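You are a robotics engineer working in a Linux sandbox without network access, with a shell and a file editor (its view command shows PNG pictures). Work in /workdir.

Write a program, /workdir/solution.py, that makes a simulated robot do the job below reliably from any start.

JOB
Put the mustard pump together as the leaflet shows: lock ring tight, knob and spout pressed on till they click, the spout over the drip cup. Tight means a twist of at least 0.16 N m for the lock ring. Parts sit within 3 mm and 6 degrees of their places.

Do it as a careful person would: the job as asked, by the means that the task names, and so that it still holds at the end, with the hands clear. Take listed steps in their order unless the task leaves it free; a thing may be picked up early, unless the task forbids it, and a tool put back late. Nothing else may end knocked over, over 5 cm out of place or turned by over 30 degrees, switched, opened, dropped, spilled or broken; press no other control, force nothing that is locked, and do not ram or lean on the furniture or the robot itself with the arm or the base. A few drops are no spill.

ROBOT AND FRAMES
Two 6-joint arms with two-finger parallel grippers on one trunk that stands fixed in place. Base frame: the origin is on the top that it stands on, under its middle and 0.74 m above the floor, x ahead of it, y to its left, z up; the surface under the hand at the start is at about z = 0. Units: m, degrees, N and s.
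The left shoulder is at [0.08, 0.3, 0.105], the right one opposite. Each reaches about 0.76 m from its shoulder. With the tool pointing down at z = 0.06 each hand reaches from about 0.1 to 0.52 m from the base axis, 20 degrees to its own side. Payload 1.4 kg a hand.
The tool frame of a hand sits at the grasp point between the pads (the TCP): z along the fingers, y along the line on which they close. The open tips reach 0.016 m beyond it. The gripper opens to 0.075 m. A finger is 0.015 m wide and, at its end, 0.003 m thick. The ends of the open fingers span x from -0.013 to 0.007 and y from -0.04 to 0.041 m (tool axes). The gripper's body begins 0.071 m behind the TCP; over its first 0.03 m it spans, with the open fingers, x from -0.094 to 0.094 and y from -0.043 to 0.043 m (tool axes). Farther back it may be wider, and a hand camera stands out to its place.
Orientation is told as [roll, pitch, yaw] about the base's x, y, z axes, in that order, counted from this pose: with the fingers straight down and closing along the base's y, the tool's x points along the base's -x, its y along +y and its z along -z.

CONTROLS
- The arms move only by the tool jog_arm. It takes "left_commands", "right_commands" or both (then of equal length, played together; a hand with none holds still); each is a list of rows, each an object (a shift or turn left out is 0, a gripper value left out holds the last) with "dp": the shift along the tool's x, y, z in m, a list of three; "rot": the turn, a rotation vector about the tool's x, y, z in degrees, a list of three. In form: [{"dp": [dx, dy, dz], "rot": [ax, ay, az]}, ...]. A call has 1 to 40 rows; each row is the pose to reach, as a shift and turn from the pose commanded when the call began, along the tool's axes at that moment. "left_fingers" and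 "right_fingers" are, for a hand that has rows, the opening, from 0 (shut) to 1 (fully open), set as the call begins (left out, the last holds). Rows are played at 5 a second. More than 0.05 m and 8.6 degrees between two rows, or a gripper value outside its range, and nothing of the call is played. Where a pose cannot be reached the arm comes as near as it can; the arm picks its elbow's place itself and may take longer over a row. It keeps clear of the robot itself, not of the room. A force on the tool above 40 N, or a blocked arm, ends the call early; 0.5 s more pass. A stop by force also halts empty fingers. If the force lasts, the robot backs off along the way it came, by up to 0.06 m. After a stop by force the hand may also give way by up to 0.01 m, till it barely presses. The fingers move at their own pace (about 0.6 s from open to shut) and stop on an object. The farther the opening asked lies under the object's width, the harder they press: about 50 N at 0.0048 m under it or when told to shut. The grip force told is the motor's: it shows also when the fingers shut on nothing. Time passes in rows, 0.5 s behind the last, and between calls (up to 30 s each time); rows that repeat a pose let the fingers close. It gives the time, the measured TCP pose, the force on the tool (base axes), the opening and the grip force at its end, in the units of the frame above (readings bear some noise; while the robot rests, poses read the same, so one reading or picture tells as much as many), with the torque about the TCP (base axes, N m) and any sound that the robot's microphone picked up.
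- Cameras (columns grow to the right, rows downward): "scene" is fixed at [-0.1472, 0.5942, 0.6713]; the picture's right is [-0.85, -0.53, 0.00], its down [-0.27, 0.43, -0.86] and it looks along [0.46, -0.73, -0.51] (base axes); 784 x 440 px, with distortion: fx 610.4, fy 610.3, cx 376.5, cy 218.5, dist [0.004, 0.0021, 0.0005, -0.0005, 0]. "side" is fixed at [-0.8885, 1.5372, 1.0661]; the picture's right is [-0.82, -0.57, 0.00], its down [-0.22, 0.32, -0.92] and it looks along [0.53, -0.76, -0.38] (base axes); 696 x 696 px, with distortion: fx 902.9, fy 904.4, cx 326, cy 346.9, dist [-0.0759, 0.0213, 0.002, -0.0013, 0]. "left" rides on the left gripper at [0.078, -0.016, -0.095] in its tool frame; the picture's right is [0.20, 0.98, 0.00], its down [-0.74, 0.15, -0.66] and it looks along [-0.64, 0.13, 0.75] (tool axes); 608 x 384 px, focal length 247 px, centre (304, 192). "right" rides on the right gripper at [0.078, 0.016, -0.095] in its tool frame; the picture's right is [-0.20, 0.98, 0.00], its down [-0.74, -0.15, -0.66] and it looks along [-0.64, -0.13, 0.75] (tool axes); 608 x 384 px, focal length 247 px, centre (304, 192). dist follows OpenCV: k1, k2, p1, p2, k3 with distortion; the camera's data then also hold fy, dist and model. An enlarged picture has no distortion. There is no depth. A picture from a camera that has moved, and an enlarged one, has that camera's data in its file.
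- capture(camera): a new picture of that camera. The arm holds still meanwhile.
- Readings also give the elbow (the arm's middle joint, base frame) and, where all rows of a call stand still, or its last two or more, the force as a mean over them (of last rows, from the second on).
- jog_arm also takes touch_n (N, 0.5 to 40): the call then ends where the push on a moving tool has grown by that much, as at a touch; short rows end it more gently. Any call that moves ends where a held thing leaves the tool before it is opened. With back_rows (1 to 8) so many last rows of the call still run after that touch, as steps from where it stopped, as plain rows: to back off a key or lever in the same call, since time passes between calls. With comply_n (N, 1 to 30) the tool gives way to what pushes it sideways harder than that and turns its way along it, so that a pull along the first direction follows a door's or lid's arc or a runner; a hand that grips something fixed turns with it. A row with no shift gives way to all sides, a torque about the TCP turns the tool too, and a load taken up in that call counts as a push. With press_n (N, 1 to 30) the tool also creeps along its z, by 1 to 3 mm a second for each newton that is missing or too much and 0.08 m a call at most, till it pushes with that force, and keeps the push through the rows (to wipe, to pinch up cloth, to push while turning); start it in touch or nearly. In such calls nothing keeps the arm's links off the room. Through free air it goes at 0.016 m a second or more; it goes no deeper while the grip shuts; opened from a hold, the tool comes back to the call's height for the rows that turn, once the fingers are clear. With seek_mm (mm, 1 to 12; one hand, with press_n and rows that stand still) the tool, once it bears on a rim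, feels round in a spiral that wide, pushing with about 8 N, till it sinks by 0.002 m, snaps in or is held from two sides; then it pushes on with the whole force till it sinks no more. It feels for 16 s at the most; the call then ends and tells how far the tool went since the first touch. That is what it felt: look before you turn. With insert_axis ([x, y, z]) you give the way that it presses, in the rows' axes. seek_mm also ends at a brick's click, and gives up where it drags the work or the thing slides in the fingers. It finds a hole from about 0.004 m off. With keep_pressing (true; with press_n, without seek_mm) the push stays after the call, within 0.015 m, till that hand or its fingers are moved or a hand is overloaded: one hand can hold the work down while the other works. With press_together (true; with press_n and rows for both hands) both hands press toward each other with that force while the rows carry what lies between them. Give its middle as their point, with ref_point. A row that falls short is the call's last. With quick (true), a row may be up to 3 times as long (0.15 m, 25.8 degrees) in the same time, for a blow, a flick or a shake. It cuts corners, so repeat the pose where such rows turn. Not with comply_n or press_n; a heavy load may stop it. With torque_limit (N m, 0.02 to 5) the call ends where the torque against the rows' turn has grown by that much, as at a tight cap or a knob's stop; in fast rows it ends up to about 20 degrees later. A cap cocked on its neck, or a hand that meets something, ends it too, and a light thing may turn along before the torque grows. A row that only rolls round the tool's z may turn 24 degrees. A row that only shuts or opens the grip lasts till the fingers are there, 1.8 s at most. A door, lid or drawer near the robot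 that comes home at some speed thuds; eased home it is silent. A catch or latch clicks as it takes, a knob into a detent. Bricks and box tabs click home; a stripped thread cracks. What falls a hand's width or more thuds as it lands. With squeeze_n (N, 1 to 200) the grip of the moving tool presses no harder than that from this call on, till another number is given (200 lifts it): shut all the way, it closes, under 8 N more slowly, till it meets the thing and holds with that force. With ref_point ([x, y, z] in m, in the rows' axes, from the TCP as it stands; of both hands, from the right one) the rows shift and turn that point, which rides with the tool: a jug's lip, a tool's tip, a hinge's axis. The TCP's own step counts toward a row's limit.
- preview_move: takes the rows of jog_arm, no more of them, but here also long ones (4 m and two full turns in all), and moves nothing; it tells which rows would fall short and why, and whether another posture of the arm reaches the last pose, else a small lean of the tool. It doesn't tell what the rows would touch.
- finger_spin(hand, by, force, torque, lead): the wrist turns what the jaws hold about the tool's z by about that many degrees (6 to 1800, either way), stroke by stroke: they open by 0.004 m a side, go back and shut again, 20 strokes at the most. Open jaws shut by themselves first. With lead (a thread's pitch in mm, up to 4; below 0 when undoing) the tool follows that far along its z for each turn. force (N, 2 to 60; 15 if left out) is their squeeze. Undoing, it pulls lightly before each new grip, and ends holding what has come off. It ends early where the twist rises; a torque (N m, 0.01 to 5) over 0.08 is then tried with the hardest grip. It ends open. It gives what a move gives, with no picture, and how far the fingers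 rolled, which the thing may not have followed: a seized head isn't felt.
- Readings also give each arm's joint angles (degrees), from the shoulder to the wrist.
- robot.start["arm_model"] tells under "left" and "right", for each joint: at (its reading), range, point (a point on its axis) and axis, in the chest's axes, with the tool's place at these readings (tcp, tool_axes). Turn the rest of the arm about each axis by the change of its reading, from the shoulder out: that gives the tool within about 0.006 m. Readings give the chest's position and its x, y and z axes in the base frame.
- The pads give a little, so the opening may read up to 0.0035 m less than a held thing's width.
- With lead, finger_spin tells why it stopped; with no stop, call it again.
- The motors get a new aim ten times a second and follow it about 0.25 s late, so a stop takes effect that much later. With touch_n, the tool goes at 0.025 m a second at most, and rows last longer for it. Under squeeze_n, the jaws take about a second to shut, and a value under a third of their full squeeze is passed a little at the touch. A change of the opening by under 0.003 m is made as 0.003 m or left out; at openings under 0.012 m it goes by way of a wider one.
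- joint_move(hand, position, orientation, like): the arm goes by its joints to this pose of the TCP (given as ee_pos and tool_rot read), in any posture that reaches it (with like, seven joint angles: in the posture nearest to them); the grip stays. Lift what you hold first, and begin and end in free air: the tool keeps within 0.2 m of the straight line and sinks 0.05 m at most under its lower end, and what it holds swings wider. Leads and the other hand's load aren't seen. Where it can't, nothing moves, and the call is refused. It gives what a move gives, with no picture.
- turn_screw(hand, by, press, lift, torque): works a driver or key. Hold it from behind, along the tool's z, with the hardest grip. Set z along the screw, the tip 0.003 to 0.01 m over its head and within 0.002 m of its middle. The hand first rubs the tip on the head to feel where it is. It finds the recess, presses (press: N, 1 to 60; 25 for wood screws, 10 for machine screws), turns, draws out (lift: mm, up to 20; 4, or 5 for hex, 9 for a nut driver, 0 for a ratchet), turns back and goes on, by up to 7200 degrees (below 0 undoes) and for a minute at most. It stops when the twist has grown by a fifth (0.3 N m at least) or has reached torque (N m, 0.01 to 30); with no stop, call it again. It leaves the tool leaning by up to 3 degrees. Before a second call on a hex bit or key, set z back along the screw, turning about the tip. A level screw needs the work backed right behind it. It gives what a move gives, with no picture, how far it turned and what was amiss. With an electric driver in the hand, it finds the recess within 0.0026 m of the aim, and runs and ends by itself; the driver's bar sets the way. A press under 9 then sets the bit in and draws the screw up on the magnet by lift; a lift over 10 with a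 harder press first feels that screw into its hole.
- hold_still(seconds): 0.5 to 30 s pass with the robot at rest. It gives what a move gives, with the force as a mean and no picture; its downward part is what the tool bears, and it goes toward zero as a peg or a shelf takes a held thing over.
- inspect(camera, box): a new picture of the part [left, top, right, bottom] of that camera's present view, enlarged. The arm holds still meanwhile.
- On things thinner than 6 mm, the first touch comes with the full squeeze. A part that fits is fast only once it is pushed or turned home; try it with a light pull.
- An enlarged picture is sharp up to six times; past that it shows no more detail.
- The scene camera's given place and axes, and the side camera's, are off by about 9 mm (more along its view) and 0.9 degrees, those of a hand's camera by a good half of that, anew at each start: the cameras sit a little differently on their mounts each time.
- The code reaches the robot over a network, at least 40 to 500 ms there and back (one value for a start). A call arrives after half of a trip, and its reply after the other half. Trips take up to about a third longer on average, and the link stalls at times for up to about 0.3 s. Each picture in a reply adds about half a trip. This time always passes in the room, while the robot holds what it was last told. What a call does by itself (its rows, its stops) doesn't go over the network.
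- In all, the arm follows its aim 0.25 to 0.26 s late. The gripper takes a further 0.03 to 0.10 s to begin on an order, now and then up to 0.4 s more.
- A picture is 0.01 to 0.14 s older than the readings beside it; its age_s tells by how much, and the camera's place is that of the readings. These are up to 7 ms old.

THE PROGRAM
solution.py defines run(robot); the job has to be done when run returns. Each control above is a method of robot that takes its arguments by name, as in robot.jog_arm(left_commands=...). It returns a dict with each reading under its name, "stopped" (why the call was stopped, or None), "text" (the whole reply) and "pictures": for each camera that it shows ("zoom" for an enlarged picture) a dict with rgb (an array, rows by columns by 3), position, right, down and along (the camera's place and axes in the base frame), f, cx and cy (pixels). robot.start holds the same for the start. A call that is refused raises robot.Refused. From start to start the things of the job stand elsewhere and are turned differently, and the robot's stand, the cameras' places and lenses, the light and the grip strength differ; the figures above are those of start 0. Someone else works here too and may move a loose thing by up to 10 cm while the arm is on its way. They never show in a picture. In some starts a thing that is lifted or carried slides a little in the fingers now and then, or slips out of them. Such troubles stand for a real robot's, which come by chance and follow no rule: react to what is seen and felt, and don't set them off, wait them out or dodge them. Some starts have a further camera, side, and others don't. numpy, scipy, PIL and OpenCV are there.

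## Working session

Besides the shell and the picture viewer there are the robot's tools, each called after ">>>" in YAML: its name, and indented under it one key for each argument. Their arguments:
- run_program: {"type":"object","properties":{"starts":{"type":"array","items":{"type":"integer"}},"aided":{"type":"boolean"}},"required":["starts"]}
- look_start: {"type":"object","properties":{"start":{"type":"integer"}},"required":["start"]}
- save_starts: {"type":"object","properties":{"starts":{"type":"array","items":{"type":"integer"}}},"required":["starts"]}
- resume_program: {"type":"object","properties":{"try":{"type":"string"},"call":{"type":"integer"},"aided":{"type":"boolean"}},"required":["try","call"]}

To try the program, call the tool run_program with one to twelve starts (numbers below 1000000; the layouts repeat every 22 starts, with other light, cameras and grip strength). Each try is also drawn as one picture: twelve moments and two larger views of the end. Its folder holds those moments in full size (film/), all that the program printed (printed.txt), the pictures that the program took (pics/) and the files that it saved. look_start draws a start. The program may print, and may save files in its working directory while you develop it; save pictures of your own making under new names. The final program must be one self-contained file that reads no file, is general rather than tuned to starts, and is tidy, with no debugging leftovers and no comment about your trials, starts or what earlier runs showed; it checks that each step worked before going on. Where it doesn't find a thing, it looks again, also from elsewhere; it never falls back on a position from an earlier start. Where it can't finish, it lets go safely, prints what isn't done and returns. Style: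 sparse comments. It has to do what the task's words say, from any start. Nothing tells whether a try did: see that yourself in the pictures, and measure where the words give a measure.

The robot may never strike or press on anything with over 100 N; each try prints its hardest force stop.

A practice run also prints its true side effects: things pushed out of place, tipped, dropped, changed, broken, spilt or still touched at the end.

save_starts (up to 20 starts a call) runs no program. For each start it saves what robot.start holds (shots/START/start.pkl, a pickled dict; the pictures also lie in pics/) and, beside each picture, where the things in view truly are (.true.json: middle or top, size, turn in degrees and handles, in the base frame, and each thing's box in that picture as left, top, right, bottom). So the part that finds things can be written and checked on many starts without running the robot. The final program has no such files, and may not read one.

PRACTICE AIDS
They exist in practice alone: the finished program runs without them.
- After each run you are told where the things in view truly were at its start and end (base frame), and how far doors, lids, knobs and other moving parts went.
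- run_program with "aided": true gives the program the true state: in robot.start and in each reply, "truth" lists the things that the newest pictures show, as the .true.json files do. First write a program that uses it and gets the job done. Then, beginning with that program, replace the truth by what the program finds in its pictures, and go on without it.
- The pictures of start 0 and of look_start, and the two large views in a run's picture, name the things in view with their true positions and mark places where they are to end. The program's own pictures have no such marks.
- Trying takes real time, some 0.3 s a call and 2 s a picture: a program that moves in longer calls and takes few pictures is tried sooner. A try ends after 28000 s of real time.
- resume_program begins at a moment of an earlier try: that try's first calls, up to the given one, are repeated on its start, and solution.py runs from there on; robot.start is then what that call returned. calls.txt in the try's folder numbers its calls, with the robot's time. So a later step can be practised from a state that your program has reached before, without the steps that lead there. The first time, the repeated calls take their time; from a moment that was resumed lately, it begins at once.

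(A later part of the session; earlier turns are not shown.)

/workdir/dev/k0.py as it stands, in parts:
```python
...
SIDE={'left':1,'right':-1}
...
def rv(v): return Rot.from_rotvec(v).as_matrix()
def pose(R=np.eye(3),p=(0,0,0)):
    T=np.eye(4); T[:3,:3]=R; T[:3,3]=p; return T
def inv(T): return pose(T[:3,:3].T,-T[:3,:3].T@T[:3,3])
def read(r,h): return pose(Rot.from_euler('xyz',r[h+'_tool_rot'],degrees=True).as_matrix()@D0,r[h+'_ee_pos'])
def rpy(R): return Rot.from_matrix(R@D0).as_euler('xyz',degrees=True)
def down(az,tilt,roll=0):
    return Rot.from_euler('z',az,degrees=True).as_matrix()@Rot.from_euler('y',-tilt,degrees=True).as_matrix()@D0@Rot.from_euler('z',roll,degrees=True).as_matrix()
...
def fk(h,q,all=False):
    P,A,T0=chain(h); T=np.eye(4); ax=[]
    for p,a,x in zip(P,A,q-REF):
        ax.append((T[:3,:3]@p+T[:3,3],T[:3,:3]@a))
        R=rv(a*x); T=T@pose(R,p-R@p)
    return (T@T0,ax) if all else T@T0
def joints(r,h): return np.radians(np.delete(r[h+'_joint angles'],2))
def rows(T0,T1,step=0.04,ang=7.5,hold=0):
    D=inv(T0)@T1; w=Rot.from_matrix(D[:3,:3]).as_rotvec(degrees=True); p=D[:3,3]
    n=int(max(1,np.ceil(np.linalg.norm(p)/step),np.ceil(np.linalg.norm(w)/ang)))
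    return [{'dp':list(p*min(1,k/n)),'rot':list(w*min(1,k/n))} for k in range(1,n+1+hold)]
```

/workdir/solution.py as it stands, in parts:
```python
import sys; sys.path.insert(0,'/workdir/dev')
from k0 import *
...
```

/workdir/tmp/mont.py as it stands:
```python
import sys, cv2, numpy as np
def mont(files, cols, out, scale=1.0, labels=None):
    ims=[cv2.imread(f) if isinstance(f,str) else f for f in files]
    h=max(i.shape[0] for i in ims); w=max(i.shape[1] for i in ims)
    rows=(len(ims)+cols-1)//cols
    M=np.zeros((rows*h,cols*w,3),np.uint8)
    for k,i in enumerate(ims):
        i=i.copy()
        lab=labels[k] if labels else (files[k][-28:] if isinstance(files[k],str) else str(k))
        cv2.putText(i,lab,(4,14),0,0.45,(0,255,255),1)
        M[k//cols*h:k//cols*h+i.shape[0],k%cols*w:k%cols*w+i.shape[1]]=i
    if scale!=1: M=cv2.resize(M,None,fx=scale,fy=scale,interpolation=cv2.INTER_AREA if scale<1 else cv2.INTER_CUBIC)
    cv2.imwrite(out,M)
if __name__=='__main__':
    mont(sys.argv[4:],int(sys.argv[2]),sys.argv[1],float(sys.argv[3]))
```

>>> run_program:
  starts: [14]

```text
start 14: the program ran to its end; ended at 62 s after 68 calls; force stops 0; side effects: none; picture: runs/006_start14/film.png
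truly, at the start (base frame, m): drip cup middle [0.497, -0.378, 0.028], turned -5.0 degrees; pump lid middle [0.452, 0.085, 0.029], turned 9.0 degrees; pump barrel middle [0.147, -0.034, 0.018], turned -52.0 degrees; valve ball middle [0.29, -0.27, 0.03], turned 90.0 degrees; pump spring middle [0.39, -0.03, 0.057], turned -90.0 degrees; pump plunger middle [0.429, -0.05, 0.052], turned 38.0 degrees; lock ring middle [0.298, -0.477, 0.018], turned -34.0 degrees; pump knob middle [0.408, -0.394, 0.028], turned -115.0 degrees; pump spout middle [0.388, -0.325, 0.051], turned -90.0 degrees; red napkin middle [0.481, 0.326, 0.018], its own corners [[0.499, 0.319, 0.008], [0.533, 0.245, 0.01], [0.459, 0.211, 0.001], [0.379, 0.428, 0.001]], 33% lying open; mustard well middle [0.34, -0.155, 0.077], turned -90.0 degrees; clothes peg middle [0.26, 0.295, 0.006], turned -90.0 degrees; blue drying board middle [0.375, -0.155, 0.019], turned -90.0 degrees; blue peg tin middle [0.27, 0.39, 0.015], turned -90.0 degrees; pump leaflet middle [0.648, -0.157, 0.133], turned -90.0 degrees; green fry carton middle [0.37, 0.59, 0.012], turned -90.0 degrees
truly, at the end (base frame, m): drip cup middle [0.497, -0.378, 0.028], turned -5.0 degrees; pump lid middle [0.452, 0.085, 0.029], turned 9.0 degrees; pump barrel middle [0.147, -0.034, 0.018], turned -52.0 degrees; valve ball middle [0.29, -0.27, 0.03], turned 90.0 degrees; pump spring middle [0.39, -0.03, 0.057], turned -90.0 degrees; pump plunger middle [0.429, -0.05, 0.052], turned 38.0 degrees; lock ring middle [0.298, -0.477, 0.018], turned -34.0 degrees; pump knob middle [0.408, -0.394, 0.028], turned -115.0 degrees; pump spout middle [0.388, -0.325, 0.051], turned -90.0 degrees; blue peg tin middle [0.27, 0.39, 0.015], turned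 -90.0 degrees; red fry carton middle [0.21, 0.59, 0.012], turned -90.0 degrees; yellow t-shirt middle [0.341, -0.632, 0.032], its own corners (two of the hem, then the upper outer ends) [[0.345, -0.711, 0.001], [0.337, -0.639, 0.001], [0.439, -0.583, 0.001], [0.264, -0.687, 0.001]], the middle of its top edge [0.363, -0.548, 0.005], 21% lying open; green fry carton middle [0.37, 0.59, 0.012], turned -90.0 degrees; clothes peg middle [0.26, 0.295, 0.006], turned -90.0 degrees; pizza box lid flap middle [0.285, 0.675, 0.002], turned to 0.0 degrees (shut 90.0, open 0.0); red napkin middle [0.481, 0.326, 0.018], its own corners [[0.499, 0.319, 0.008], [0.533, 0.245, 0.01], [0.459, 0.211, 0.001], [0.379, 0.428, 0.001]], 33% lying open
truly, parts that move: pizza box lid flap turns from 90 (shut) to 0 (open) degrees: 0 at the start, 0 to 0 on the way, 0 at the end
733 -1.0813] [0.6863 3.4775 1.9413] [23.2, -21.5, 0.0, 109.3, 61.8, 85.3, -5.9] [2.1, 2.2, 3.3] [] 0.6
right None 30.4 [ 3.9327 -0.488  -1.4125] [ 0.3784 -1.497  -2.3079] [18.7, -10.5, 0.0, 93.1, 69.1, 84.3, 7.5] [-3.7, -0.2, -4.7] [] 0.6
right None 32.2 [-2.891   0.7434  0.6767] [-1.0645  1.1562  1.4933] [32.5, -20.2, 0.0, 105.6, 58.5, 93.9, -6.3] [4.4, 0.9, 4.4] [] 0.7
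right None 34.1 [ 0.9609  1.6678 -1.46  ] [-1.1769 -0.3839 -2.6007] [34.2, -14.2, 0.0, 99.1, 70.8, 103.0, 31.8] [-3.5, -3.2, -5.4] [] 0.8
right None 36.2 [-1.3803 -0.6988  0.867 ] [0.192  0.5453 1.4047] [37.4, -35.4, 0.0, 110.5, 68.7, 103.3, -2.5] [1.4, 0.9, 3.5] [] 0.9
right None 37.6 [-4.1327 -5.8695 -5.6706] [ 1.2361  0.7029 -2.6071] [31.5, -8.7, 0.0, 93.4, 67.6, 94.2, 14.4] [-3.5, -1.2, -4.2] [] 0.6
right None 38.7 [-1.9493  7.1693 -0.6625] [-1.2558 -0.9296  2.4682] [27.1, -5.7, 0.0, 92.4, 69.3, 95.6, 3.6] [-3.6, -1.7, -4.5] [] 0.4
right None 41.4 [-4.6  4.  -3.2] [ 0.4945  0.4911 -1.1333] [-45.9, -6.7, 0.0, 94.1, 73.1, 91.8, 2.7] [-2.7, 2.5, -4.2] [] 1.2
left None 43.9 [ -9.1428  11.0294 -10.6671] [ 0.4691  2.8397 -0.8102] [56.6, -4.1, 0.0, 97.4, 45.7, 95.5, 11.9] [-2.6, 3.9, -4.8] [] 1.3
left None 45.4 [3.561  1.0173 3.0021] [-2.771  -1.096  -1.5216] [49.0, 24.3, 0.0, 66.9, 46.5, 73.6, -11.8] [-5.2, 4.9, -4.4] [] 0.6
left None 46.5 [-1.5557 -0.0564 -1.3868] [1.5585 0.5034 0.3311] [50.1, 13.2, 0.0, 80.8, 47.1, 81.4, -12.8] [5.5, -4.2, 4.1] [] 0.5
left None 47.8 [ 2.6859  1.7973 -0.9442] [-1.6703 -1.2922  2.5427] [44.9, 16.2, 0.0, 72.8, 54.1, 74.0, 0.0] [-5.7, 4.1, -5.9] [] 0.5
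left None 49.6 [-3.3868  0.041  -4.1534] [ 1.2846  0.6207 -2.8443] [51.2, 2.6, 0.0, 85.9, 52.6, 77.4, -27.4] [4.5, -3.5, 3.9] [] 0.8
left None 50.7 [0.2145 1.1809 1.007 ] [-1.3583 -0.11   -1.3104] [48.5, 13.6, 0.0, 72.9, 52.5, 76.1, -36.9] [-4.1, 3.7, -5.4] [] 0.5
left None 53.6 [-0.9288  3.1772  1.4983] [ 1.0167 -0.2461  0.8009] [59.6, 21.4, 0.0, 68.5, 55.0, 101.9, 27.2] [-3.7, 8.5, -6.7] [] 1.3
left None 55.2 [ 1.6122  3.6054 -7.5566] [-0.95    2.1683 -2.4966] [60.3, 10.7, 0.0, 85.0, 43.0, 100.0, -2.0] [4.5, -5.7, 3.1] [] 0.7
left None 56.7 [8.1318 0.6131 1.373 ] [-3.8844 -0.8321 -1.0088] [44.4, 21.5, 0.0, 65.1, 57.1, 66.3, -23.4] [-5.8, 5.1, -4.1] [] 0.6
left None 58.3 [ 2.7297 -7.8481 -2.2943] [ 1.7049 -0.902   1.0111] [53.7, 7.0, 0.0, 76.5, 60.2, 92.4, -12.7] [4.2, -3.5, 4.4] [] 0.6
left None 62.2 [-2.  -4.3 -3.2] [ 0.3124 -0.201   1.1267] [-45.9, -7.0, 0.0, 94.6, 72.3, 91.1, 2.7] [-2.6, -2.3, -5.9] [] 1.7
```

```bash
cd /workdir; ls runs; head -c 3000 runs/006*/calls.txt
```

```text
002_start1
004_start19
005_start19
006_start14
1 1.2 s jog_arm
2 2.4 s jog_arm
3 4.2 s jog_arm
4 4.2 s capture
5 5.4 s jog_arm
6 5.5 s capture
7 6.7 s jog_arm
8 6.8 s capture
9 8.0 s jog_arm
10 8.1 s capture
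11 9.9 s jog_arm
12 9.9 s capture
13 11.8 s jog_arm
14 11.8 s capture
15 13.5 s jog_arm
16 13.6 s capture
17 15.2 s jog_arm
18 15.3 s capture
19 16.5 s jog_arm
20 16.5 s capture
21 18.8 s jog_arm
22 18.8 s capture
23 20.6 s jog_arm
24 20.7 s capture
25 22.9 s jog_arm
26 23.0 s capture
27 25.0 s jog_arm
28 25.0 s capture
29 26.4 s jog_arm
30 26.5 s capture
31 27.7 s jog_arm
32 27.8 s capture
33 29.0 s jog_arm
34 29.0 s capture
35 30.4 s jog_arm
36 30.5 s capture
37 32.2 s jog_arm
38 32.3 s capture
39 34.1 s jog_arm
40 34.1 s capture
41 36.2 s jog_arm
42 36.2 s capture
43 37.6 s jog_arm
44 37.7 s capture
45 38.7 s jog_arm
46 38.8 s capture
47 41.4 s jog_arm
48 43.9 s jog_arm
49 43.9 s capture
50 45.4 s jog_arm
51 45.4 s capture
52 46.5 s jog_arm
53 46.6 s capture
54 47.8 s jog_arm
55 47.8 s capture
56 49.6 s jog_arm
57 49.7 s capture
58 50.7 s jog_arm
59 50.8 s capture
60 53.6 s jog_arm
61 53.6 s capture
62 55.2 s jog_arm
63 55.3 s capture
64 56.7 s jog_arm
65 56.8 s capture
66 58.3 s jog_arm
67 58.4 s capture
68 62.2 s jog_arm
```

```bash
cd /workdir; head -c 2600 runs/006*/printed.txt; ls runs/006*/pics | head -20 | tr '\n' ' '; python3 tmp/mont.py tmp/a.png 3 0.8 $(ls runs/006*/pics/*right.png | sed -n '2,10p')
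```

```text
[[ 0.     -0.     -0.0002  0.    ]
 [ 0.      0.     -0.0002  0.0002]
 [ 0.0002 -0.0002  0.      0.0001]
 [ 0.      0.      0.      0.    ]]
left None 1.2 [-1.1 -1.2  4.4] [0.7352 0.502  0.3739] [1.1, -2.9, 0.0, 88.9, 74.4, 89.6, 0.7] [2.6, 0.7, 4.5] [] 0.7
right None 2.4 [-1.6  0.2  3. ] [-0.6     0.9     0.0047] [0.8, -2.5, 0.0, 88.8, 74.6, 89.7, 0.7] [1.9, -0.2, 4.7] [] 0.5
clock: 2.4
left_ee_pos: [0.3468, 0.2933, 0.2043]
left_tool_rot: [-0.5, -19.9, -0.4]
left_ft_force: [3.5, 1.0, 3.7]
left_torque: [-0.03, 0.1, -0.09]
left_finger_gap: 0.075
left_gripper_force: 0.0
left_joint angles: [1.1, -3.0, 0.0, 89.1, 74.0, 89.8, 0.7]
left_elbow: [0.066, 0.3001, 0.369]
right_ee_pos: [0.346, -0.2946, 0.203]
right_tool_rot: [0.6, -19.1, 0.0]
right_ft_force: [1.9, -0.2, 4.7]
right_torque: [0.08, 0.02, 0.03]
right_finger_gap: 0.075
right_gripper_force: 0.0
right_joint angles: [0.8, -2.5, 0.0, 88.8, 74.6, 89.7, 0.7]
right_elbow: [0.0689, -0.2999, 0.369]
right joints allow a turn about the tool's z of: [120.0, -120.0]
chest position: [0.0001, -0.0001, 0.105]
chest axes: [[1.0, 0.0, 0.0], [0.0, 1.0, 0.0], [0.0, 0.0, 1.0]]
dict_keys(['stopped', 'text', 'clock', 'left_ee_pos', 'left_tool_rot', 'left_ft_force', 'left_torque', 'left_finger_gap', 'left_gripper_force', 'left_joint angles', 'left_elbow', 'right_ee_pos', 'right_tool_rot', 'right_ft_force', 'right_torque', 'right_finger_gap', 'right_gripper_force', 'right_joint angles', 'right_elbow', "right joints allow a turn about the tool's z of", 'chest position', 'chest axes', 'pictures'])
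right None 4.2 [-0.3247 -3.161  -2.0772] [1.2186 0.9649 2.0041] [14.4, -13.3, 0.0, 97.2, 69.2, 76.4, -15.2] [3.1, -0.6, 4.1] [] 0.9
right None 5.4 [-2.9334  3.1983 -0.2318] [-2.5678  0.9206 -1.1024] [23.3, -19.9, 0.0, 102.1, 62.4, 90.5, -10.7] [3.2, 0.3, 3.3] [] 0.5
right None 6.7 [ 4.0464 -7.3419  3.3332] [3.9662 1.2853 2.8222] [-8.7, -27.4, 0.0, 113.1, 60.9, 64.6, -37.8] [1.1, -0.8, 2.4] [] 0.6
right None 8.0 [-4.2338  2.3655  2.5528] [-3.5015 -0.4902 -4.6317] [27.1, -30.8, 0.0, 115.7, 59.3, 90.8, 1.3] [-0.6, 0.2, -0.1] [] 0.5
right None 9.9 [ 1.2092 -2.6778  0.2212] [2.3477 0.8805 2.8349] [6.4, -31.0, 0.0, 116.2, 59.0, 66.0, -48.5] [-0.8, 1.4, -1.1] [] 0.7
right None 11.8 [ 5.7959 -0.0025 -1.7541] [-0.1518 -1.8641 -2.6232] [15.0, 6.3, 0.0, 77.1, 74.0, 74.2, -15.3] [-3.4, -1.5, -4.9] [] 0.8
right None 13.5 [-2.6523  1.4036 -0.9538] [-1.7747  1.8662 -2.0882] [42.7, -22.1, 0.0, 114.1, 50.5, 112.1, 16.3] [2.9, 0.8, 4.2] [] 0.7
right None 15.2 [ 7.1236  0.8183 -1.0048] [ 2.5434 -1.3842  3.1408] [16.8, -14.0, 0.0, 89.4, 76.6, 87.1, -26.4] [000_left.json 000_left.png 000_right.json 000_right.png 000_scene.json 000_scene.png 000_side.json 000_side.png 004_right.json 004_right.png 007_right.json 007_right.png 009_right.json 009_right.png 011_right.json 011_right.png 013_right.json 013_right.png 016_right.json 016_right.png 
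```

View /workdir/tmp/a.png

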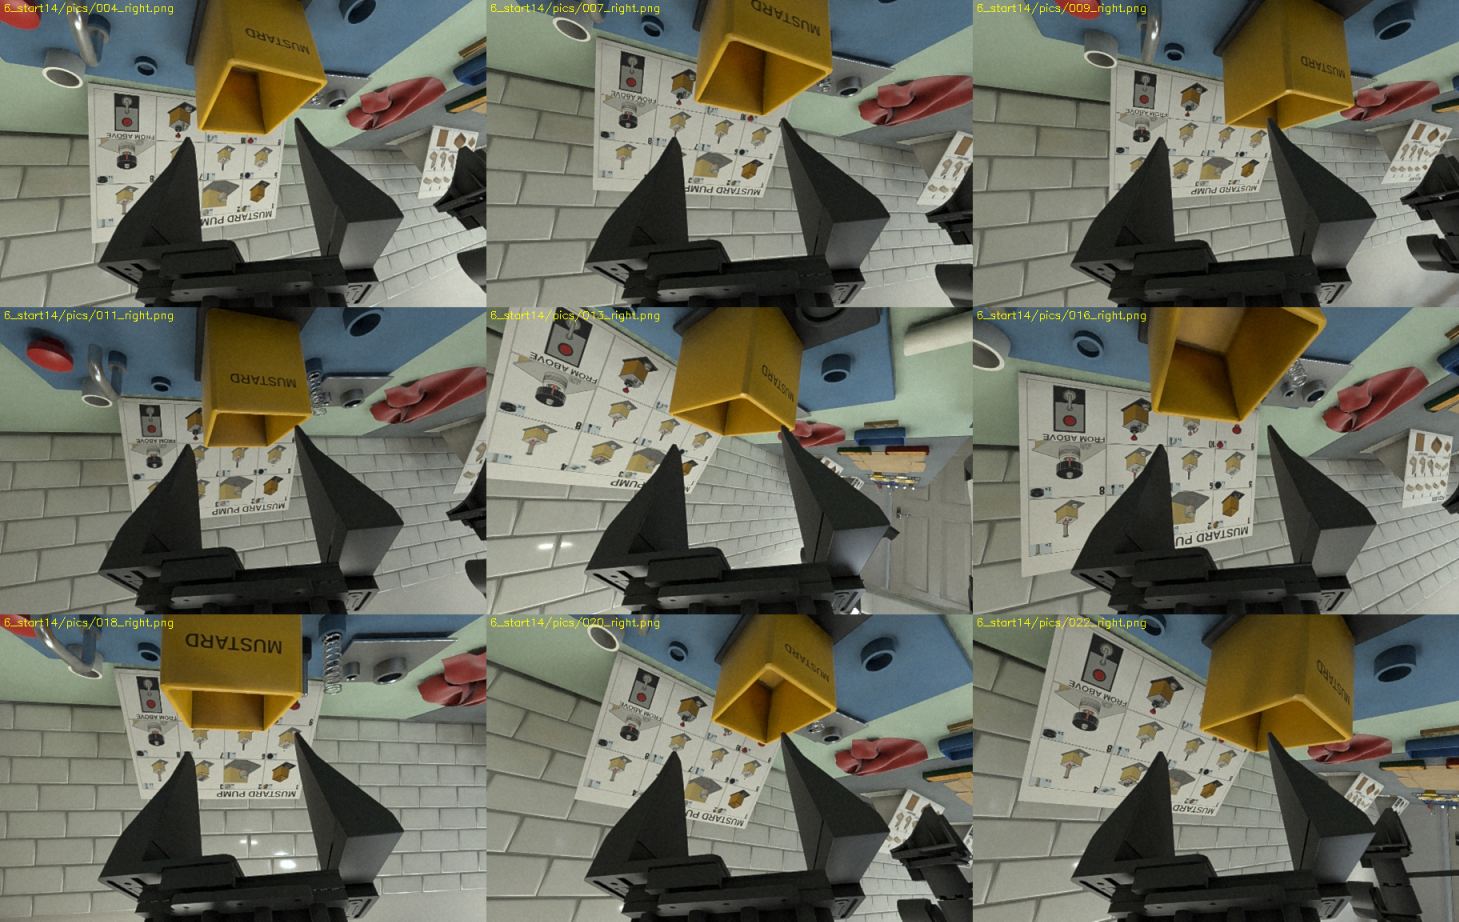

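```bash
cd /workdir; cat > dev/sfm.py <<'E'
import sys; sys.path.insert(0,'/workdir/dev')
from k0 import *
import pickle, cv2, itertools
from scipy.optimize import least_squares
from scipy.sparse import lil_matrix
np.set_printoptions(precision=3,suppress=True,linewidth=170)
log=pickle.load(open(sys.argv[1],'rb'))
def camT(p):
    R=np.array([p['right'],p['down'],p['along']]).T; u,_,v=np.linalg.svd(R); return pose(u@v,p['position'])
sift=cv2.SIFT_create(3000,contrastThreshold=0.015)
masks={}
for h in SIDE:
    st=[cv2.cvtColor(p['rgb'],cv2.COLOR_RGB2GRAY) for hh,_,p in log if hh==h]
    if st:
        st=np.array(st,float); m=(np.percentile(st,90,axis=0)<85)|(st.std(0)<12)
        masks[h]=255*(cv2.dilate(m.astype(np.uint8),np.ones((11,11)))==0).astype(np.uint8)
F=[]
for h,r,p in log:
    g=cv2.cvtColor(p['rgb'],cv2.COLOR_RGB2GRAY)
    k,d=sift.detectAndCompute(g,masks[h])
    d=np.sqrt(d/d.sum(1,keepdims=True))
    F.append(((np.array([x.pt for x in k])-0.25+0.5-[p['cx'],p['cy']])/p['f'],d))
Ts=[camT(p) for _,_,p in log]
par={}
def find(a):
    while par.setdefault(a,a)!=a: a=par[a]
    return a
bf=cv2.BFMatcher()
for i,j in itertools.combinations(range(len(log)),2):
    m=[a for a,b in bf.knnMatch(F[i][1],F[j][1],k=2) if a.distance<0.75*b.distance]
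    if len(m)<20: continue
    a=F[i][0][[x.queryIdx for x in m]]; b=F[j][0][[x.trainIdx for x in m]]
    D=inv(Ts[j])@Ts[i]; E=np.cross(np.eye(3),D[:3,3]/np.linalg.norm(D[:3,3]))@D[:3,:3]
    E,ok=cv2.findEssentialMat(a,b,np.eye(3),cv2.USAC_MAGSAC,0.999,0.6/247)
    if ok is None or ok.sum()<20: continue
    for x,o in zip(m,ok.ravel()):
        if o: par[find((i,x.queryIdx))]=find((j,x.trainIdx))
tr={}
for a in list(par): tr.setdefault(find(a),[]).append(a)
tr=[t for t in tr.values() if len(t)>=4 and len({i for i,_ in t})==len(t)]
X=[];obs=[]
for t in tr:
    A=np.zeros((3,3));b=np.zeros(3)
    for i,k in t:
        d=Ts[i][:3,:3]@np.r_[F[i][0][k],1]; d/=np.linalg.norm(d); M=np.eye(3)-np.outer(d,d); A+=M;b+=M@Ts[i][:3,3]
    x=np.linalg.solve(A,b)
    e=[(inv(Ts[i])@np.r_[x,1])[:3] for i,k in t]
    if min(z[2] for z in e)<0.08 or np.linalg.norm(x)>1.5: continue
    if max(np.linalg.norm(z[:2]/z[2]-F[i][0][k]) for z,(i,k) in zip(e,t))>0.2: continue
    obs+=[(i,len(X),*F[i][0][k]) for i,k in t]; X.append(x)
obs=np.array(obs); X=np.array(X); ci=obs[:,0].astype(int); pi=obs[:,1].astype(int); n=len(log)
print(len(X),len(obs),np.bincount(ci))
Ts=np.array(Ts); T0=Ts.copy()
def skew(v):
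    S=np.zeros(v.shape[:-1]+(3,3)); S[...,0,1]=-v[...,2];S[...,0,2]=v[...,1];S[...,1,2]=-v[...,0]; return S-np.swapaxes(S,-1,-2)
import scipy.sparse as sp, scipy.sparse.linalg as sl
for it in range(40):
    c=max(0.5,20*0.75**it)
    R=Ts[ci,:3,:3]; Y=np.einsum('nji,nj->ni',R,X[pi]-Ts[ci,:3,3])
    e=(Y[:,:2]/Y[:,2:]-obs[:,2:])*247; w=1/np.sqrt(1+(e**2).sum(1)/c**2)
    Jp=np.zeros((len(Y),2,3)); Jp[:,0,0]=Jp[:,1,1]=1/Y[:,2]; Jp[:,:,2]=-Y[:,:2]/Y[:,2:]**2; Jp*=247*w[:,None,None]
    J=np.concatenate([-Jp,Jp@skew(Y),Jp@np.swapaxes(R,1,2)],2)
    col=np.concatenate([6*ci[:,None]+np.arange(6),6*n+3*pi[:,None]+np.arange(3)],1)
    Js=sp.csr_matrix((J.ravel(),(np.repeat(np.arange(2*len(Y)),9),np.repeat(col,2,0).ravel())),shape=(2*len(Y),6*n+3*len(X)))
    pw=np.r_[np.tile([1/.02]*3+[1/.2]*3,n),np.full(3*len(X),5.)]**2
    pe=np.r_[np.concatenate([np.r_[Ts[i,:3,:3].T@(Ts[i,:3,3]-T0[i,:3,3]),Rot.from_matrix(T0[i,:3,:3].T@Ts[i,:3,:3]).as_rotvec()] for i in range(n)]),np.zeros(3*len(X))]
    d=sl.spsolve((Js.T@Js+sp.diags(pw)).tocsc(),-(Js.T@(e*w[:,None]).ravel())-pw*pe)
    for i in range(n): Ts[i]=Ts[i]@pose(rv(d[6*i+3:6*i+6]),d[6*i:6*i+3])
    X+=d[6*n:].reshape(-1,3)
print('median px',np.median(np.linalg.norm(e,axis=1)))
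pickle.dump((Ts,T0,X,obs,e),open('tmp/sfm.pkl','wb'))
for i,(h,r,p) in enumerate(log):
    M=inv(read(r,h))@T0[i]; D=inv(read(r,h))@Ts[i]@inv(M)
    print(h[0],np.degrees(joints(r,h)),D[:3,3]*1e3,Rot.from_matrix(D[:3,:3]).as_rotvec(degrees=True),(ci==i).sum())
print(M)
E
time python3 dev/sfm.py runs/006*/log.pkl
```

```text
738 5147 [292 299 206 254 132 264 178 253 180 155 190  82 263 230 234 271 171 269 104 253 210 222  31  44  49  33  49  49  16  50  45  69]
median px 0.21750392240594082
r [ 14.4 -13.3  97.2  69.2  76.4 -15.2] [ 0.566  2.46  -0.262] [ 0.412  0.481 -2.196] 292
r [ 23.3 -19.9 102.1  62.4  90.5 -10.7] [-0.462  4.793 -2.661] [-0.469 -0.388 -2.261] 299
r [ -8.7 -27.4 113.1  60.9  64.6 -37.8] [1.174 2.368 1.217] [-0.036  1.572 -1.192] 206
r [ 27.1 -30.8 115.7  59.3  90.8   1.3] [-1.973  3.824 -4.313] [-1.054 -0.591 -3.201] 254
r [  6.4 -31.  116.2  59.   66.  -48.5] [-0.909  2.532 -0.652] [-0.466  0.573 -1.269] 132
r [ 15.    6.3  77.1  74.   74.2 -15.3] [1.601 6.633 2.072] [ 0.307  0.333 -3.015] 264
r [ 42.7 -22.1 114.1  50.5 112.1  16.3] [-0.352  4.474 -8.329] [-0.768 -1.41  -1.981] 178
r [ 16.8 -14.   89.4  76.6  87.1 -26.4] [-4.459  2.236  0.292] [ 0.438 -0.534 -2.065] 253
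r [  6.2 -19.8 110.7  53.4  72.6 -41.7] [-0.163  7.712 -0.59 ] [-0.789  1.075 -1.662] 180
r [27.6 -3.4 85.3 74.8 91.4 20.9] [ 1.83   3.872 -1.591] [-0.076 -1.086 -3.282] 155
r [ 14.9   0.9  85.1  74.9  77.9 -27.5] [-1.205  7.54   0.282] [ 0.324  0.583 -2.656] 190
r [ 44.3  -3.7  91.6  71.7 113.9  41.2] [ 2.212  4.29  -7.575] [-1.207 -1.985 -2.997] 82
r [ 25.   -1.4  83.8  72.9  88.  -16.9] [-1.532  7.126 -1.859] [ 0.548 -0.541 -2.22 ] 263
r [ -2.7 -27.2 110.8  68.5  64.7 -26.2] [ 0.228  0.932 -0.215] [-0.163  1.378 -2.266] 230
r [ 29.1 -17.   87.7  80.2  85.8   2.3] [-2.563  0.96  -1.017] [-0.5   -0.87  -3.074] 234
r [ 23.2 -21.5 109.3  61.8  85.3  -5.9] [ 0.169  3.748 -3.699] [ 0.114 -0.034 -2.442] 271
r [ 18.7 -10.5  93.1  69.1  84.3   7.5] [ 1.256  4.797 -0.768] [ 0.144 -0.45  -3.037] 171
r [ 32.5 -20.2 105.6  58.5  93.9  -6.3] [-0.772  4.206 -4.685] [-0.255 -0.778 -1.892] 269
r [ 34.2 -14.2  99.1  70.8 103.   31.8] [ 0.034  4.468 -4.29 ] [-0.659 -1.578 -3.14 ] 104
r [ 37.4 -35.4 110.5  68.7 103.3  -2.5] [-4.573 -0.958 -3.493] [-0.152 -1.465 -1.607] 253
r [31.5 -8.7 93.4 67.6 94.2 14.4] [ 1.984  4.464 -3.361] [ 0.081 -1.066 -3.21 ] 210
r [27.1 -5.7 92.4 69.3 95.6  3.6] [ 0.692  8.243 -3.875] [-0.104 -0.987 -2.524] 222
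l [56.6 -4.1 97.4 45.7 95.5 11.9] [5.096 6.579 8.234] [-3.061  5.242  1.549] 31
l [ 49.   24.3  66.9  46.5  73.6 -11.8] [11.934  8.318  8.567] [-1.863  4.969 -0.127] 44
l [ 50.1  13.2  80.8  47.1  81.4 -12.8] [8.999 6.336 8.109] [-0.946  5.489  0.511] 49
l [44.9 16.2 72.8 54.1 74.   0. ] [9.023 7.143 9.361] [-2.535  4.488  0.352] 33
l [ 51.2   2.6  85.9  52.6  77.4 -27.4] [ 6.056  3.312 11.474] [ 0.054  5.496 -0.163] 49
l [ 48.5  13.6  72.9  52.5  76.1 -36.9] [ 8.249  0.226 11.194] [0.493 5.377 0.178] 49
l [ 59.6  21.4  68.5  55.  101.9  27.2] [ 5.322 13.674 10.229] [-4.209  4.365  2.117] 16
l [ 60.3  10.7  85.   43.  100.   -2. ] [8.992 8.712 9.304] [-2.126  6.136  1.515] 50
l [ 44.4  21.5  65.1  57.1  66.3 -23.4] [ 9.82   6.657 10.523] [-1.464  4.594 -0.596] 45
l [ 53.7   7.   76.5  60.2  92.4 -12.7] [ 4.972  2.955 10.083] [-0.482  5.77   1.431] 69
[[ 0.207 -0.738 -0.642  0.078]
 [ 0.978  0.152  0.141 -0.016]
 [-0.006 -0.657  0.754 -0.094]
 [ 0.     0.     0.     1.   ]]
real	0m26.562s
user	0m29.203s
sys	0m0.825s
```

```bash
cd /workdir; cat > dev/fitk.py <<'E'
import sys; sys.path.insert(0,'/workdir/dev')
from k0 import *
import pickle
from scipy.optimize import least_squares
np.set_printoptions(precision=2,suppress=True,linewidth=170)
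log=pickle.load(open(sys.argv[1],'rb')); Ts,T0,X,obs,e=pickle.load(open('tmp/sfm.pkl','rb'))
def grav(h,q):
    T,ax=fk(h,q,True); g=np.array([0,0,-9.81])
    ms=[(1,1.3,(ax[1][0]+ax[2][0])/2),(2,1.0,(ax[2][0]+ax[3][0])/2),(3,.45,(ax[3][0]+ax[4][0])/2),(4,.4,ax[4][0]),(5,.7,(T@[-.035,0,-.1,1])[:3])]
    return np.array([sum(a@np.cross(c-p,m*g) for k,m,c in ms if k>=i) for i,(p,a) in enumerate(ax)])
H=sys.argv[2]
idx=[i for i,l in enumerate(log) if l[0]==H]
Q=np.array([joints(log[i][1],H) for i in idx]); G=np.array([grav(H,q) for q in Q])
dq=np.sign(np.diff(Q,axis=0,prepend=Q[:1]))
M=np.array([inv(read(log[i][1],H))@T0[i] for i in idx])
TR=[read(log[i][1],H) for i in idx]
def res(x,use):
    x=x.copy(); o,f,b,s,mt,g=x[:6],x[6:12],x[12:18],x[18:24],x[24:30],x[30:37]
    out=[]
    for k,i in enumerate(idx):
        q=Q[k]+o+('f' in use)*f*G[k]+('b' in use)*b*dq[k]+('s' in use)*s*np.sign(G[k].round(3))
        T=fk(H,q)@inv(fk(H,Q[k]))@TR[k]@M[k]@pose(rv(mt[3:]),mt[:3])
        C=pose(rv(g[3:6]),g[:3])@pose(Ts[i,:3,:3],(Ts[i,:3,3]-Ts[idx,:3,3].mean(0))*(1+g[6])+Ts[idx,:3,3].mean(0))
        D=inv(T)@C
        out.append(np.r_[D[:3,3]*1e3/.5,Rot.from_matrix(D[:3,:3]).as_rotvec(degrees=True)/.1])
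    return np.r_[np.ravel(out),x[:24]/.04,mt/[.005,.005,.005,.01,.01,.01],g/.3]
for use in ('','f','b','fb','fbs'):
    r=least_squares(res,np.zeros(37),args=(use,)); E=r.fun[:6*len(idx)].reshape(-1,6)*([.5]*3+[.1]*3)
    print(use,'rms',E.std(0)); 
    for n,a in zip('ofbs',np.degrees(r.x[:24]).reshape(4,6)):
        if n in use+'o': print('  ',n,a)
    print('   mount',r.x[24:27]*1e3,np.degrees(r.x[27:30]),'gauge',r.x[30:33]*1e3,np.degrees(r.x[33:36]),r.x[36])
print(np.c_[E,G])
E
time python3 dev/fitk.py runs/006*/log.pkl right
```

```text
 rms [0.77 0.39 0.54 0.23 0.56 0.26]
   o [ 0.07  0.24  0.62 -1.57  3.6   0.24]
   mount [-0.13  5.08 -7.21] [-0.34  0.65 -0.15] gauge [23.15  1.6  -7.47] [-1.3  -1.27 -3.47] 0.04254976063529426
f rms [0.76 0.36 0.61 0.17 0.46 0.21]
   o [ 0.07  1.07 -3.52 -1.66  3.38  0.25]
   f [-0.    0.1   0.72  0.98  5.27 12.91]
   mount [-0.4   0.24 -4.84] [-0.25  0.66 -0.15] gauge [ 18.28   0.45 -11.54] [-1.77  0.18 -3.39] 0.05203959226655707
b rms [0.62 0.34 0.5  0.16 0.34 0.16]
   o [ 0.07  0.42  0.37 -1.49  3.47  0.12]
   b [-0.02  0.02  0.01 -0.17 -0.23 -0.45]
   mount [ 0.28  1.24 -6.98] [-0.3   0.47 -0.03] gauge [21.93  2.49 -9.8 ] [-1.22 -1.09 -3.52] 0.04170515214269227
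fb rms [0.58 0.3  0.49 0.14 0.32 0.15]
   o [ 0.07  0.61 -1.57 -1.75  3.43  0.18]
   f [-0.    0.09  0.39  0.43  2.14  3.3 ]
   b [-0.04  0.   -0.01 -0.15 -0.21 -0.41]
   mount [ 0.01 -0.56 -6.33] [-0.19  0.52 -0.06] gauge [ 19.33   1.54 -12.39] [-1.5  -0.37 -3.49] 0.047472487431519834
fbs rms [0.59 0.31 0.47 0.14 0.31 0.15]
   o [ 0.07  0.31 -0.83 -0.83  3.38  0.16]
   f [ 0.    0.09  0.41  0.36  2.04 -0.04]
   b [-0.03  0.02  0.01 -0.15 -0.21 -0.38]
   s [ 0.    0.31 -0.83 -0.83  0.02  0.09]
   mount [-0.03 -1.21 -5.86] [-0.21  0.54 -0.03] gauge [ 19.22   1.72 -12.79] [-1.45 -0.35 -3.45] 0.04717079028002512
[[-0.12 -0.03 -0.17  0.1  -0.55  0.22  0.    3.45  5.35  0.58  0.08 -0.01]
 [ 0.15  0.03 -0.13  0.06 -0.11  0.21  0.    2.67  5.49  0.77 -0.01  0.01]
 [-0.19 -0.16 -0.38  0.08 -0.66 -0.18  0.    1.73  5.55  0.72  0.13  0.  ]
 [-0.67  0.44 -0.33  0.14  0.89 -0.06  0.    1.34  5.58  0.78 -0.   -0.  ]
 [ 0.61 -0.56  0.62 -0.31 -0.3   0.02  0.    1.32  5.59  0.78  0.12  0.01]
 [-0.58  0.22  0.18 -0.16 -0.25  0.1   0.    6.15  5.24  0.48  0.1  -0.01]
 [ 0.5   0.09  0.27 -0.09 -0.2   0.05  0.    2.65  5.77  0.8  -0.12  0.01]
 [ 0.19 -0.02  1.13 -0.22 -0.12  0.02  0.    3.08  5.08  0.62 -0.    0.01]
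 [-0.08  0.13 -0.6   0.27  0.15 -0.01  0.    2.92  5.73  0.78  0.08  0.01]
 [-0.67 -0.17  0.5  -0.04 -0.01 -0.01  0.    4.72  5.22  0.51  0.01 -0.01]
 [ 0.93  0.44 -0.34  0.03  0.08  0.21  0.    5.37  5.24  0.41  0.06 -0.  ]
 [ 0.29 -0.    0.6  -0.08  0.2  -0.07  0.    4.79  5.32  0.44 -0.14  0.  ]
 [ 0.65  0.25  0.14 -0.14 -0.12  0.07  0.    5.06  5.26  0.54 -0.    0.01]
 [-0.49  0.36 -0.23  0.05  0.25 -0.11  0.    1.57  5.36  0.6   0.15 -0.01]
 [-0.02 -0.01  0.01  0.22  0.32  0.25  0.    2.46  4.89  0.63  0.03 -0.01]
 [-0.03  0.25 -0.57  0.19  0.22 -0.07  0.    2.5   5.54  0.66  0.03 -0.  ]
 [ 0.9  -0.35 -0.54  0.06  0.11  0.19  0.    3.84  5.35  0.62  0.05 -0.01]
 [-1.12  0.37  0.39 -0.08  0.03 -0.22  0.    2.74  5.6   0.78 -0.03  0.01]
 [ 0.29 -0.67 -0.15  0.   -0.01 -0.17  0.    3.3   5.33  0.53 -0.06 -0.  ]
 [-1.3   0.03  0.01 -0.03 -0.17 -0.3   0.    0.43  5.23  0.78 -0.09  0.01]
 [ 0.42 -0.6   0.36 -0.14  0.14  0.02  0.    4.15  5.4   0.61 -0.02 -0.  ]
 [ 0.34 -0.05 -0.84  0.07  0.14 -0.15  0.    4.55  5.37  0.52 -0.04  0.  ]]
real	0m6.765s
user	0m6.834s
sys	0m0.072s
```

```bash
cd /workdir; cat >> dev/k0.py <<'E'
def ik(h,T):
    s=SIDE[h]; R=T[...,:3,:3]; x,y,z=R[...,0],R[...,1],R[...,2]
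    W=T[...,:3,3]-.044*x-.1662*z-[.06,.3*s,.105]
    az=np.arctan2(W[...,1],W[...,0]); c,sn=np.cos(az),np.sin(az)
    rad=np.stack([c,sn,0*c],-1); n=np.stack([-sn,c,0*c],-1)
    zr,zn=(z*rad).sum(-1),(z*n).sum(-1)
    tilt=np.arctan2(zr,-z[...,2])
    a5=rad*np.cos(tilt)[...,None]+np.array([0,0,1.])*np.sin(tilt)[...,None]
    r=np.hypot(W[...,0],W[...,1])-.02-.074*np.sin(tilt); hh=W[...,2]+.074*np.cos(tilt)
    d=np.hypot(r,hh); L1,L2=.264,np.hypot(.245,.06)
    q1=np.arctan2(r,hh)-np.arccos(np.clip((L1**2+d*d-L2**2)/(2*L1*d),-1,1))
    q2=np.arccos(np.clip((d*d-L1**2-L2**2)/(2*L1*L2),-1,1))+np.arctan2(.06,.245)
    q3=np.pi*1.5-np.pi/2-tilt-q1-q2+np.pi/2
    q4=np.pi/2+s*np.arcsin(np.clip(zn,-1,1))
    q5=s*np.arctan2(-(y*a5).sum(-1),-(x*a5).sum(-1))
    return np.stack([-s*az,q1,q2,q3-np.pi/2,q4,q5],-1),d
def jac(h,q):
    T,ax=fk(h,q,True)
    return np.array([np.r_[np.cross(a,T[:3,3]-p),a] for p,a in ax]).T
E
cat > dev/t1.py <<'E'
import sys; sys.path.insert(0,'/workdir/dev')
from k0 import *
import pickle,re
np.set_printoptions(precision=2,suppress=True,linewidth=170)
log=pickle.load(open('runs/006_start14/log.pkl','rb'))
for k in (0,3,25): 
    h,r,_=log[k]; print(np.degrees(ik(h,read(r,h))[0]),np.degrees(joints(r,h)))
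L=[l for l in open('runs/006_start14/printed.txt') if re.match('(left|right) None',l)]
L=L[2:24]+L[25:35]
qp=None
for l,(h,r,_) in zip(L,log):
    a=[np.array(x.split(),float) for x in re.findall(r'\[([^\],]+)\]',l)[:2]]
    T=read(r,h); C=pose(T[:3,:3]@rv(np.radians(a[1])).T,T[:3,3]-a[0]/1e3)
    q=joints(r,h); qc=ik(h,C)[0]
    tau=jac(h,q).T@np.r_[r[h+'_ft_force'],r[h+'_torque']]
    if qp is not None: print(h[0],np.degrees(q-qp).round(0),np.degrees(q-qc),tau)
    qp=q
E
python3 dev/t1.py
```

```text
[ 14.41 -13.31  97.23  69.19  76.48 -15.09] [ 14.4 -13.3  97.2  69.2  76.4 -15.2]
[ 27.01 -30.76 115.69  59.27  90.78   1.23] [ 27.1 -30.8 115.7  59.3  90.8   1.3]
[44.96 16.12 72.86 54.02 74.07 -0.03] [44.9 16.2 72.8 54.1 74.   0. ]
r [ 9. -7.  5. -7. 14.  4.] [-0.58  0.8  -1.06  1.6  -2.67 -1.47] [-0.1  -0.39 -1.45 -0.95  0.09 -0.19]
r [-32.  -8.  11.  -1. -26. -27.] [ 0.73 -0.13 -0.74 -1.22  4.3   4.36] [-0.29 -0.5  -1.07 -0.59  0.07 -0.03]
r [36. -3.  3. -2. 26. 39.] [-0.73 -1.07  0.11  0.19 -3.92 -5.26] [ 0.15 -0.03  0.08  0.1  -0.07 -0.04]
r [-21.  -0.   0.  -0. -25. -50.] [ 0.6  -0.69  0.53 -1.37  2.46  3.93] [ 0.31  0.12  0.41  0.2  -0.18  0.1 ]
r [  9.  37. -39.  15.   8.  33.] [-0.29 -0.81  1.64 -2.6  -0.73 -2.41] [-0.01  1.11  1.93  1.09  0.12 -0.03]
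r [ 28. -28.  37. -24.  38.  32.] [-0.56  0.79 -1.19  1.56 -2.58 -2.06] [-0.19 -0.7  -1.77 -0.87  0.24 -0.09]
r [-26.   8. -25.  26. -25. -43.] [ 0.24 -0.72  1.46 -3.18  1.61  3.48] [ 0.01  0.48  1.52  0.95 -0.1   0.17]
r [-11.  -6.  21. -23. -15. -15.] [ 1.09  0.9  -1.35  4.11  2.84  2.56] [-0.18 -0.57 -1.86 -1.14  0.03 -0.04]
r [ 21.  16. -25.  21.  19.  63.] [-0.44 -0.64  1.12 -1.97 -0.68 -3.16] [-0.08  1.16  2.08  1.    0.11 -0.16]
r [-13.   4.  -0.   0. -14. -48.] [ 0.32 -0.73 -0.26  0.19  1.35  3.21] [ 0.26 -0.09  0.36  0.44 -0.14  0.16]
r [29. -5.  7. -3. 36. 69.] [-0.42 -1.16  1.91 -2.08 -2.28 -3.85] [-0.39  0.9   2.29  1.39 -0.04 -0.22]
r [-19.   2.  -8.   1. -26. -58.] [ 0.22 -0.94  1.37 -1.31  1.5   3.17] [-0.    1.06  2.34  1.43 -0.03  0.15]
r [-28. -26.  27.  -4. -23.  -9.] [ 0.57  0.4  -1.34  1.41  1.86  1.12] [-0.18 -0.57 -1.63 -0.7  -0.11  0.1 ]
r [ 32.  10. -23.  12.  21.  28.] [-0.19 -0.9   1.17 -2.96 -2.75 -3.39] [ 0.12  0.64  1.18  0.47  0.03 -0.1 ]
r [ -6.  -4.  22. -18.  -0.  -8.] [ 0.63  0.96 -1.55  4.02  1.41  2.12] [ 0.18 -0.4  -1.41 -0.8  -0.17  0.13]
r [ -4.  11. -16.   7.  -1.  13.] [ 0.34 -0.73  1.26 -2.    0.73 -1.85] [ 0.39  0.71  1.86  1.08 -0.07 -0.06]
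r [ 14. -10.  12. -11.  10. -14.] [-0.4   0.85 -1.35  1.74 -1.1   1.33] [-0.35 -0.56 -2.   -1.28  0.18 -0.06]
r [ 2.  6. -7. 12.  9. 38.] [ 0.11 -0.41  0.79 -1.39 -0.72 -2.67] [-0.15  0.76  2.31  1.4  -0.06 -0.19]
r [  3. -21.  11.  -2.   0. -34.] [-0.19  0.27 -0.54  0.79  0.07  1.38] [-0.01 -0.34 -1.23 -0.66  0.1   0.01]
r [ -6.  27. -17.  -1.  -9.  17.] [ 0.43 -0.73  1.58  0.08  1.25 -2.1 ] [ 0.28  0.83  1.94  1.23 -0.08 -0.11]
r [ -4.   3.  -1.   2.   1. -11.] [ 0.44 -0.68  0.91 -1.18 -0.98  2.71] [-0.06  0.78  1.94  1.15 -0.15  0.09]
l [ 29.   2.   5. -24.  -0.   8.] [-0.44 -1.22  2.22  1.7  -1.34  0.78] [-0.05  1.32  2.65  1.67 -0.03 -0.  ]
l [ -8.  28. -30.   1. -22. -24.] [ 0.3  -1.47  2.17 -2.47  2.6   2.3 ] [ 0.55  1.41  2.64  1.95 -0.12  0.16]
l [  1. -11.  14.   1.   8.  -1.] [-0.44  0.57 -0.72  1.07 -1.69 -0.82] [-0.69 -1.09 -2.58 -1.85  0.21 -0.2 ]
l [-5.  3. -8.  7. -7. 13.] [ 0.4  -1.41  2.33 -2.26  1.89 -1.73] [ 0.77  1.65  2.97  1.98 -0.08  0.  ]
l [  6. -14.  13.  -1.   3. -27.] [-0.24  0.65 -0.44  0.96 -1.05  2.37] [-0.64 -0.76 -2.17 -1.59  0.18 -0.1 ]
l [ -3.  11. -13.  -0.  -1. -10.] [ 0.17 -0.92  1.33 -1.39  1.1   1.7 ] [ 0.27  1.62  2.69  1.8  -0.    0.25]
l [11.  8. -4.  2. 26. 64.] [-0.37 -1.54  2.16 -1.37 -1.04 -1.26] [-0.57  2.14  3.76  2.68  0.12 -0.31]
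l [  1. -11.  17. -12.  -2. -29.] [-0.33  1.12 -0.73  1.6   0.92  2.68] [-0.32 -0.57 -2.28 -1.76  0.17 -0.03]
l [-16.  11. -20.  14. -34. -21.] [ 0.16 -1.48  2.22 -3.43  3.25  2.27] [ 0.49  0.95  2.45  2.04 -0.08  0.24]
l [  9. -15.  11.   3.  26.  11.] [-0.42  1.06 -0.48 -1.17 -2.11 -1.3 ] [-0.31 -1.04 -2.29 -1.72  0.12 -0.19]
```

```bash
cd /workdir; sed -i 's/q3=np.pi\*1.5-np.pi\/2-tilt-q1-q2+np.pi\/2/q3=np.pi*1.5-tilt-q1-q2/' dev/k0.py; cat > solution.py <<'E'
import sys; sys.path.insert(0,'/workdir/dev')
from k0 import *
import pickle, time, cv2
np.set_printoptions(precision=2,suppress=True,linewidth=150)
def run(robot):
    r=robot.start; h='right'
    T=pose(down(20,35),[.36,-.2,.23])
    r=robot.joint_move(hand=h,position=list(T[:3,3]),orientation=list(rpy(T[:3,:3])))
    cmd=T; log=[]
    def show(tag):
        q=ik(h,read(r,h))[0]; qc=ik(h,cmd)[0]
        log.append((tag,q,qc,r[h+'_ft_force'],r[h+'_torque'],r['clock']))
    show('jm')
    def go(T,hold=0,tag=''):
        nonlocal r,cmd
        r=robot.jog_arm(**{h+'_commands':rows(cmd,T,hold=hold)}); cmd=T; show(tag)
    for k in range(3): r=robot.hold_still(seconds=0.5); show('hold')
    q0=ik(h,T)[0]
    for sg in (1,-1):
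        go(fk(h,q0-sg*np.radians([10,8,10,12,20,25])),tag='away'); go(fk(h,q0),tag='back')
        for k in range(3): r=robot.hold_still(seconds=0.5); show('hold')
    q=q0.copy()
    for st in [1]*12+[-1]*12:
        q=q+st*np.radians([.1,.2,.3,.4,.3,.3]); go(fk(h,q),hold=0,tag='step%d'%st)
    for k in range(2): r=robot.hold_still(seconds=1); show('hold')
    with open('out.txt','w') as f:
      for t,q,qc,F,M,c in log: print(t,c,np.degrees(q-q0),np.degrees(q-qc),F,M,file=f)
E
```

```text
(no output)
```

>>> run_program:
  starts: [14]

```text
start 14: the program ran to its end; ended at 39 s after 40 calls; force stops 0; side effects: none; picture: runs/007_start14/film.png
truly, at the start (base frame, m): drip cup middle [0.497, -0.378, 0.028], turned -5.0 degrees; pump lid middle [0.452, 0.085, 0.029], turned 9.0 degrees; pump barrel middle [0.147, -0.034, 0.018], turned -52.0 degrees; valve ball middle [0.29, -0.27, 0.03], turned 90.0 degrees; pump spring middle [0.39, -0.03, 0.057], turned -90.0 degrees; pump plunger middle [0.429, -0.05, 0.052], turned 38.0 degrees; lock ring middle [0.298, -0.477, 0.018], turned -34.0 degrees; pump knob middle [0.408, -0.394, 0.028], turned -115.0 degrees; pump spout middle [0.388, -0.325, 0.051], turned -90.0 degrees; red napkin middle [0.481, 0.326, 0.018], its own corners [[0.499, 0.319, 0.008], [0.533, 0.245, 0.01], [0.459, 0.211, 0.001], [0.379, 0.428, 0.001]], 33% lying open; mustard well middle [0.34, -0.155, 0.077], turned -90.0 degrees; clothes peg middle [0.26, 0.295, 0.006], turned -90.0 degrees; blue drying board middle [0.375, -0.155, 0.019], turned -90.0 degrees; blue peg tin middle [0.27, 0.39, 0.015], turned -90.0 degrees; pump leaflet middle [0.648, -0.157, 0.133], turned -90.0 degrees; green fry carton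 middle [0.37, 0.59, 0.012], turned -90.0 degrees
truly, at the end (base frame, m): drip cup middle [0.497, -0.378, 0.028], turned -5.0 degrees; pump lid middle [0.452, 0.085, 0.029], turned 9.0 degrees; pump barrel middle [0.147, -0.034, 0.018], turned -52.0 degrees; valve ball middle [0.29, -0.27, 0.03], turned 90.0 degrees; pump spring middle [0.39, -0.03, 0.057], turned -90.0 degrees; pump plunger middle [0.429, -0.05, 0.052], turned 38.0 degrees; lock ring middle [0.298, -0.477, 0.018], turned -34.0 degrees; pump knob middle [0.408, -0.394, 0.028], turned -115.0 degrees; pump spout middle [0.388, -0.325, 0.051], turned -90.0 degrees; red napkin middle [0.481, 0.326, 0.018], its own corners [[0.499, 0.319, 0.008], [0.533, 0.245, 0.01], [0.459, 0.211, 0.001], [0.379, 0.428, 0.001]], 33% lying open; clothes peg middle [0.26, 0.295, 0.006], turned -90.0 degrees; mustard well middle [0.34, -0.155, 0.077], turned -90.0 degrees; blue peg tin middle [0.27, 0.39, 0.015], turned -90.0 degrees; blue drying board middle [0.375, -0.155, 0.019], turned -90.0 degrees; green fry carton middle [0.37, 0.59, 0.012], turned -90.0 degrees; pump leaflet middle [0.648, -0.157, 0.133], turned -90.0 degrees
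```

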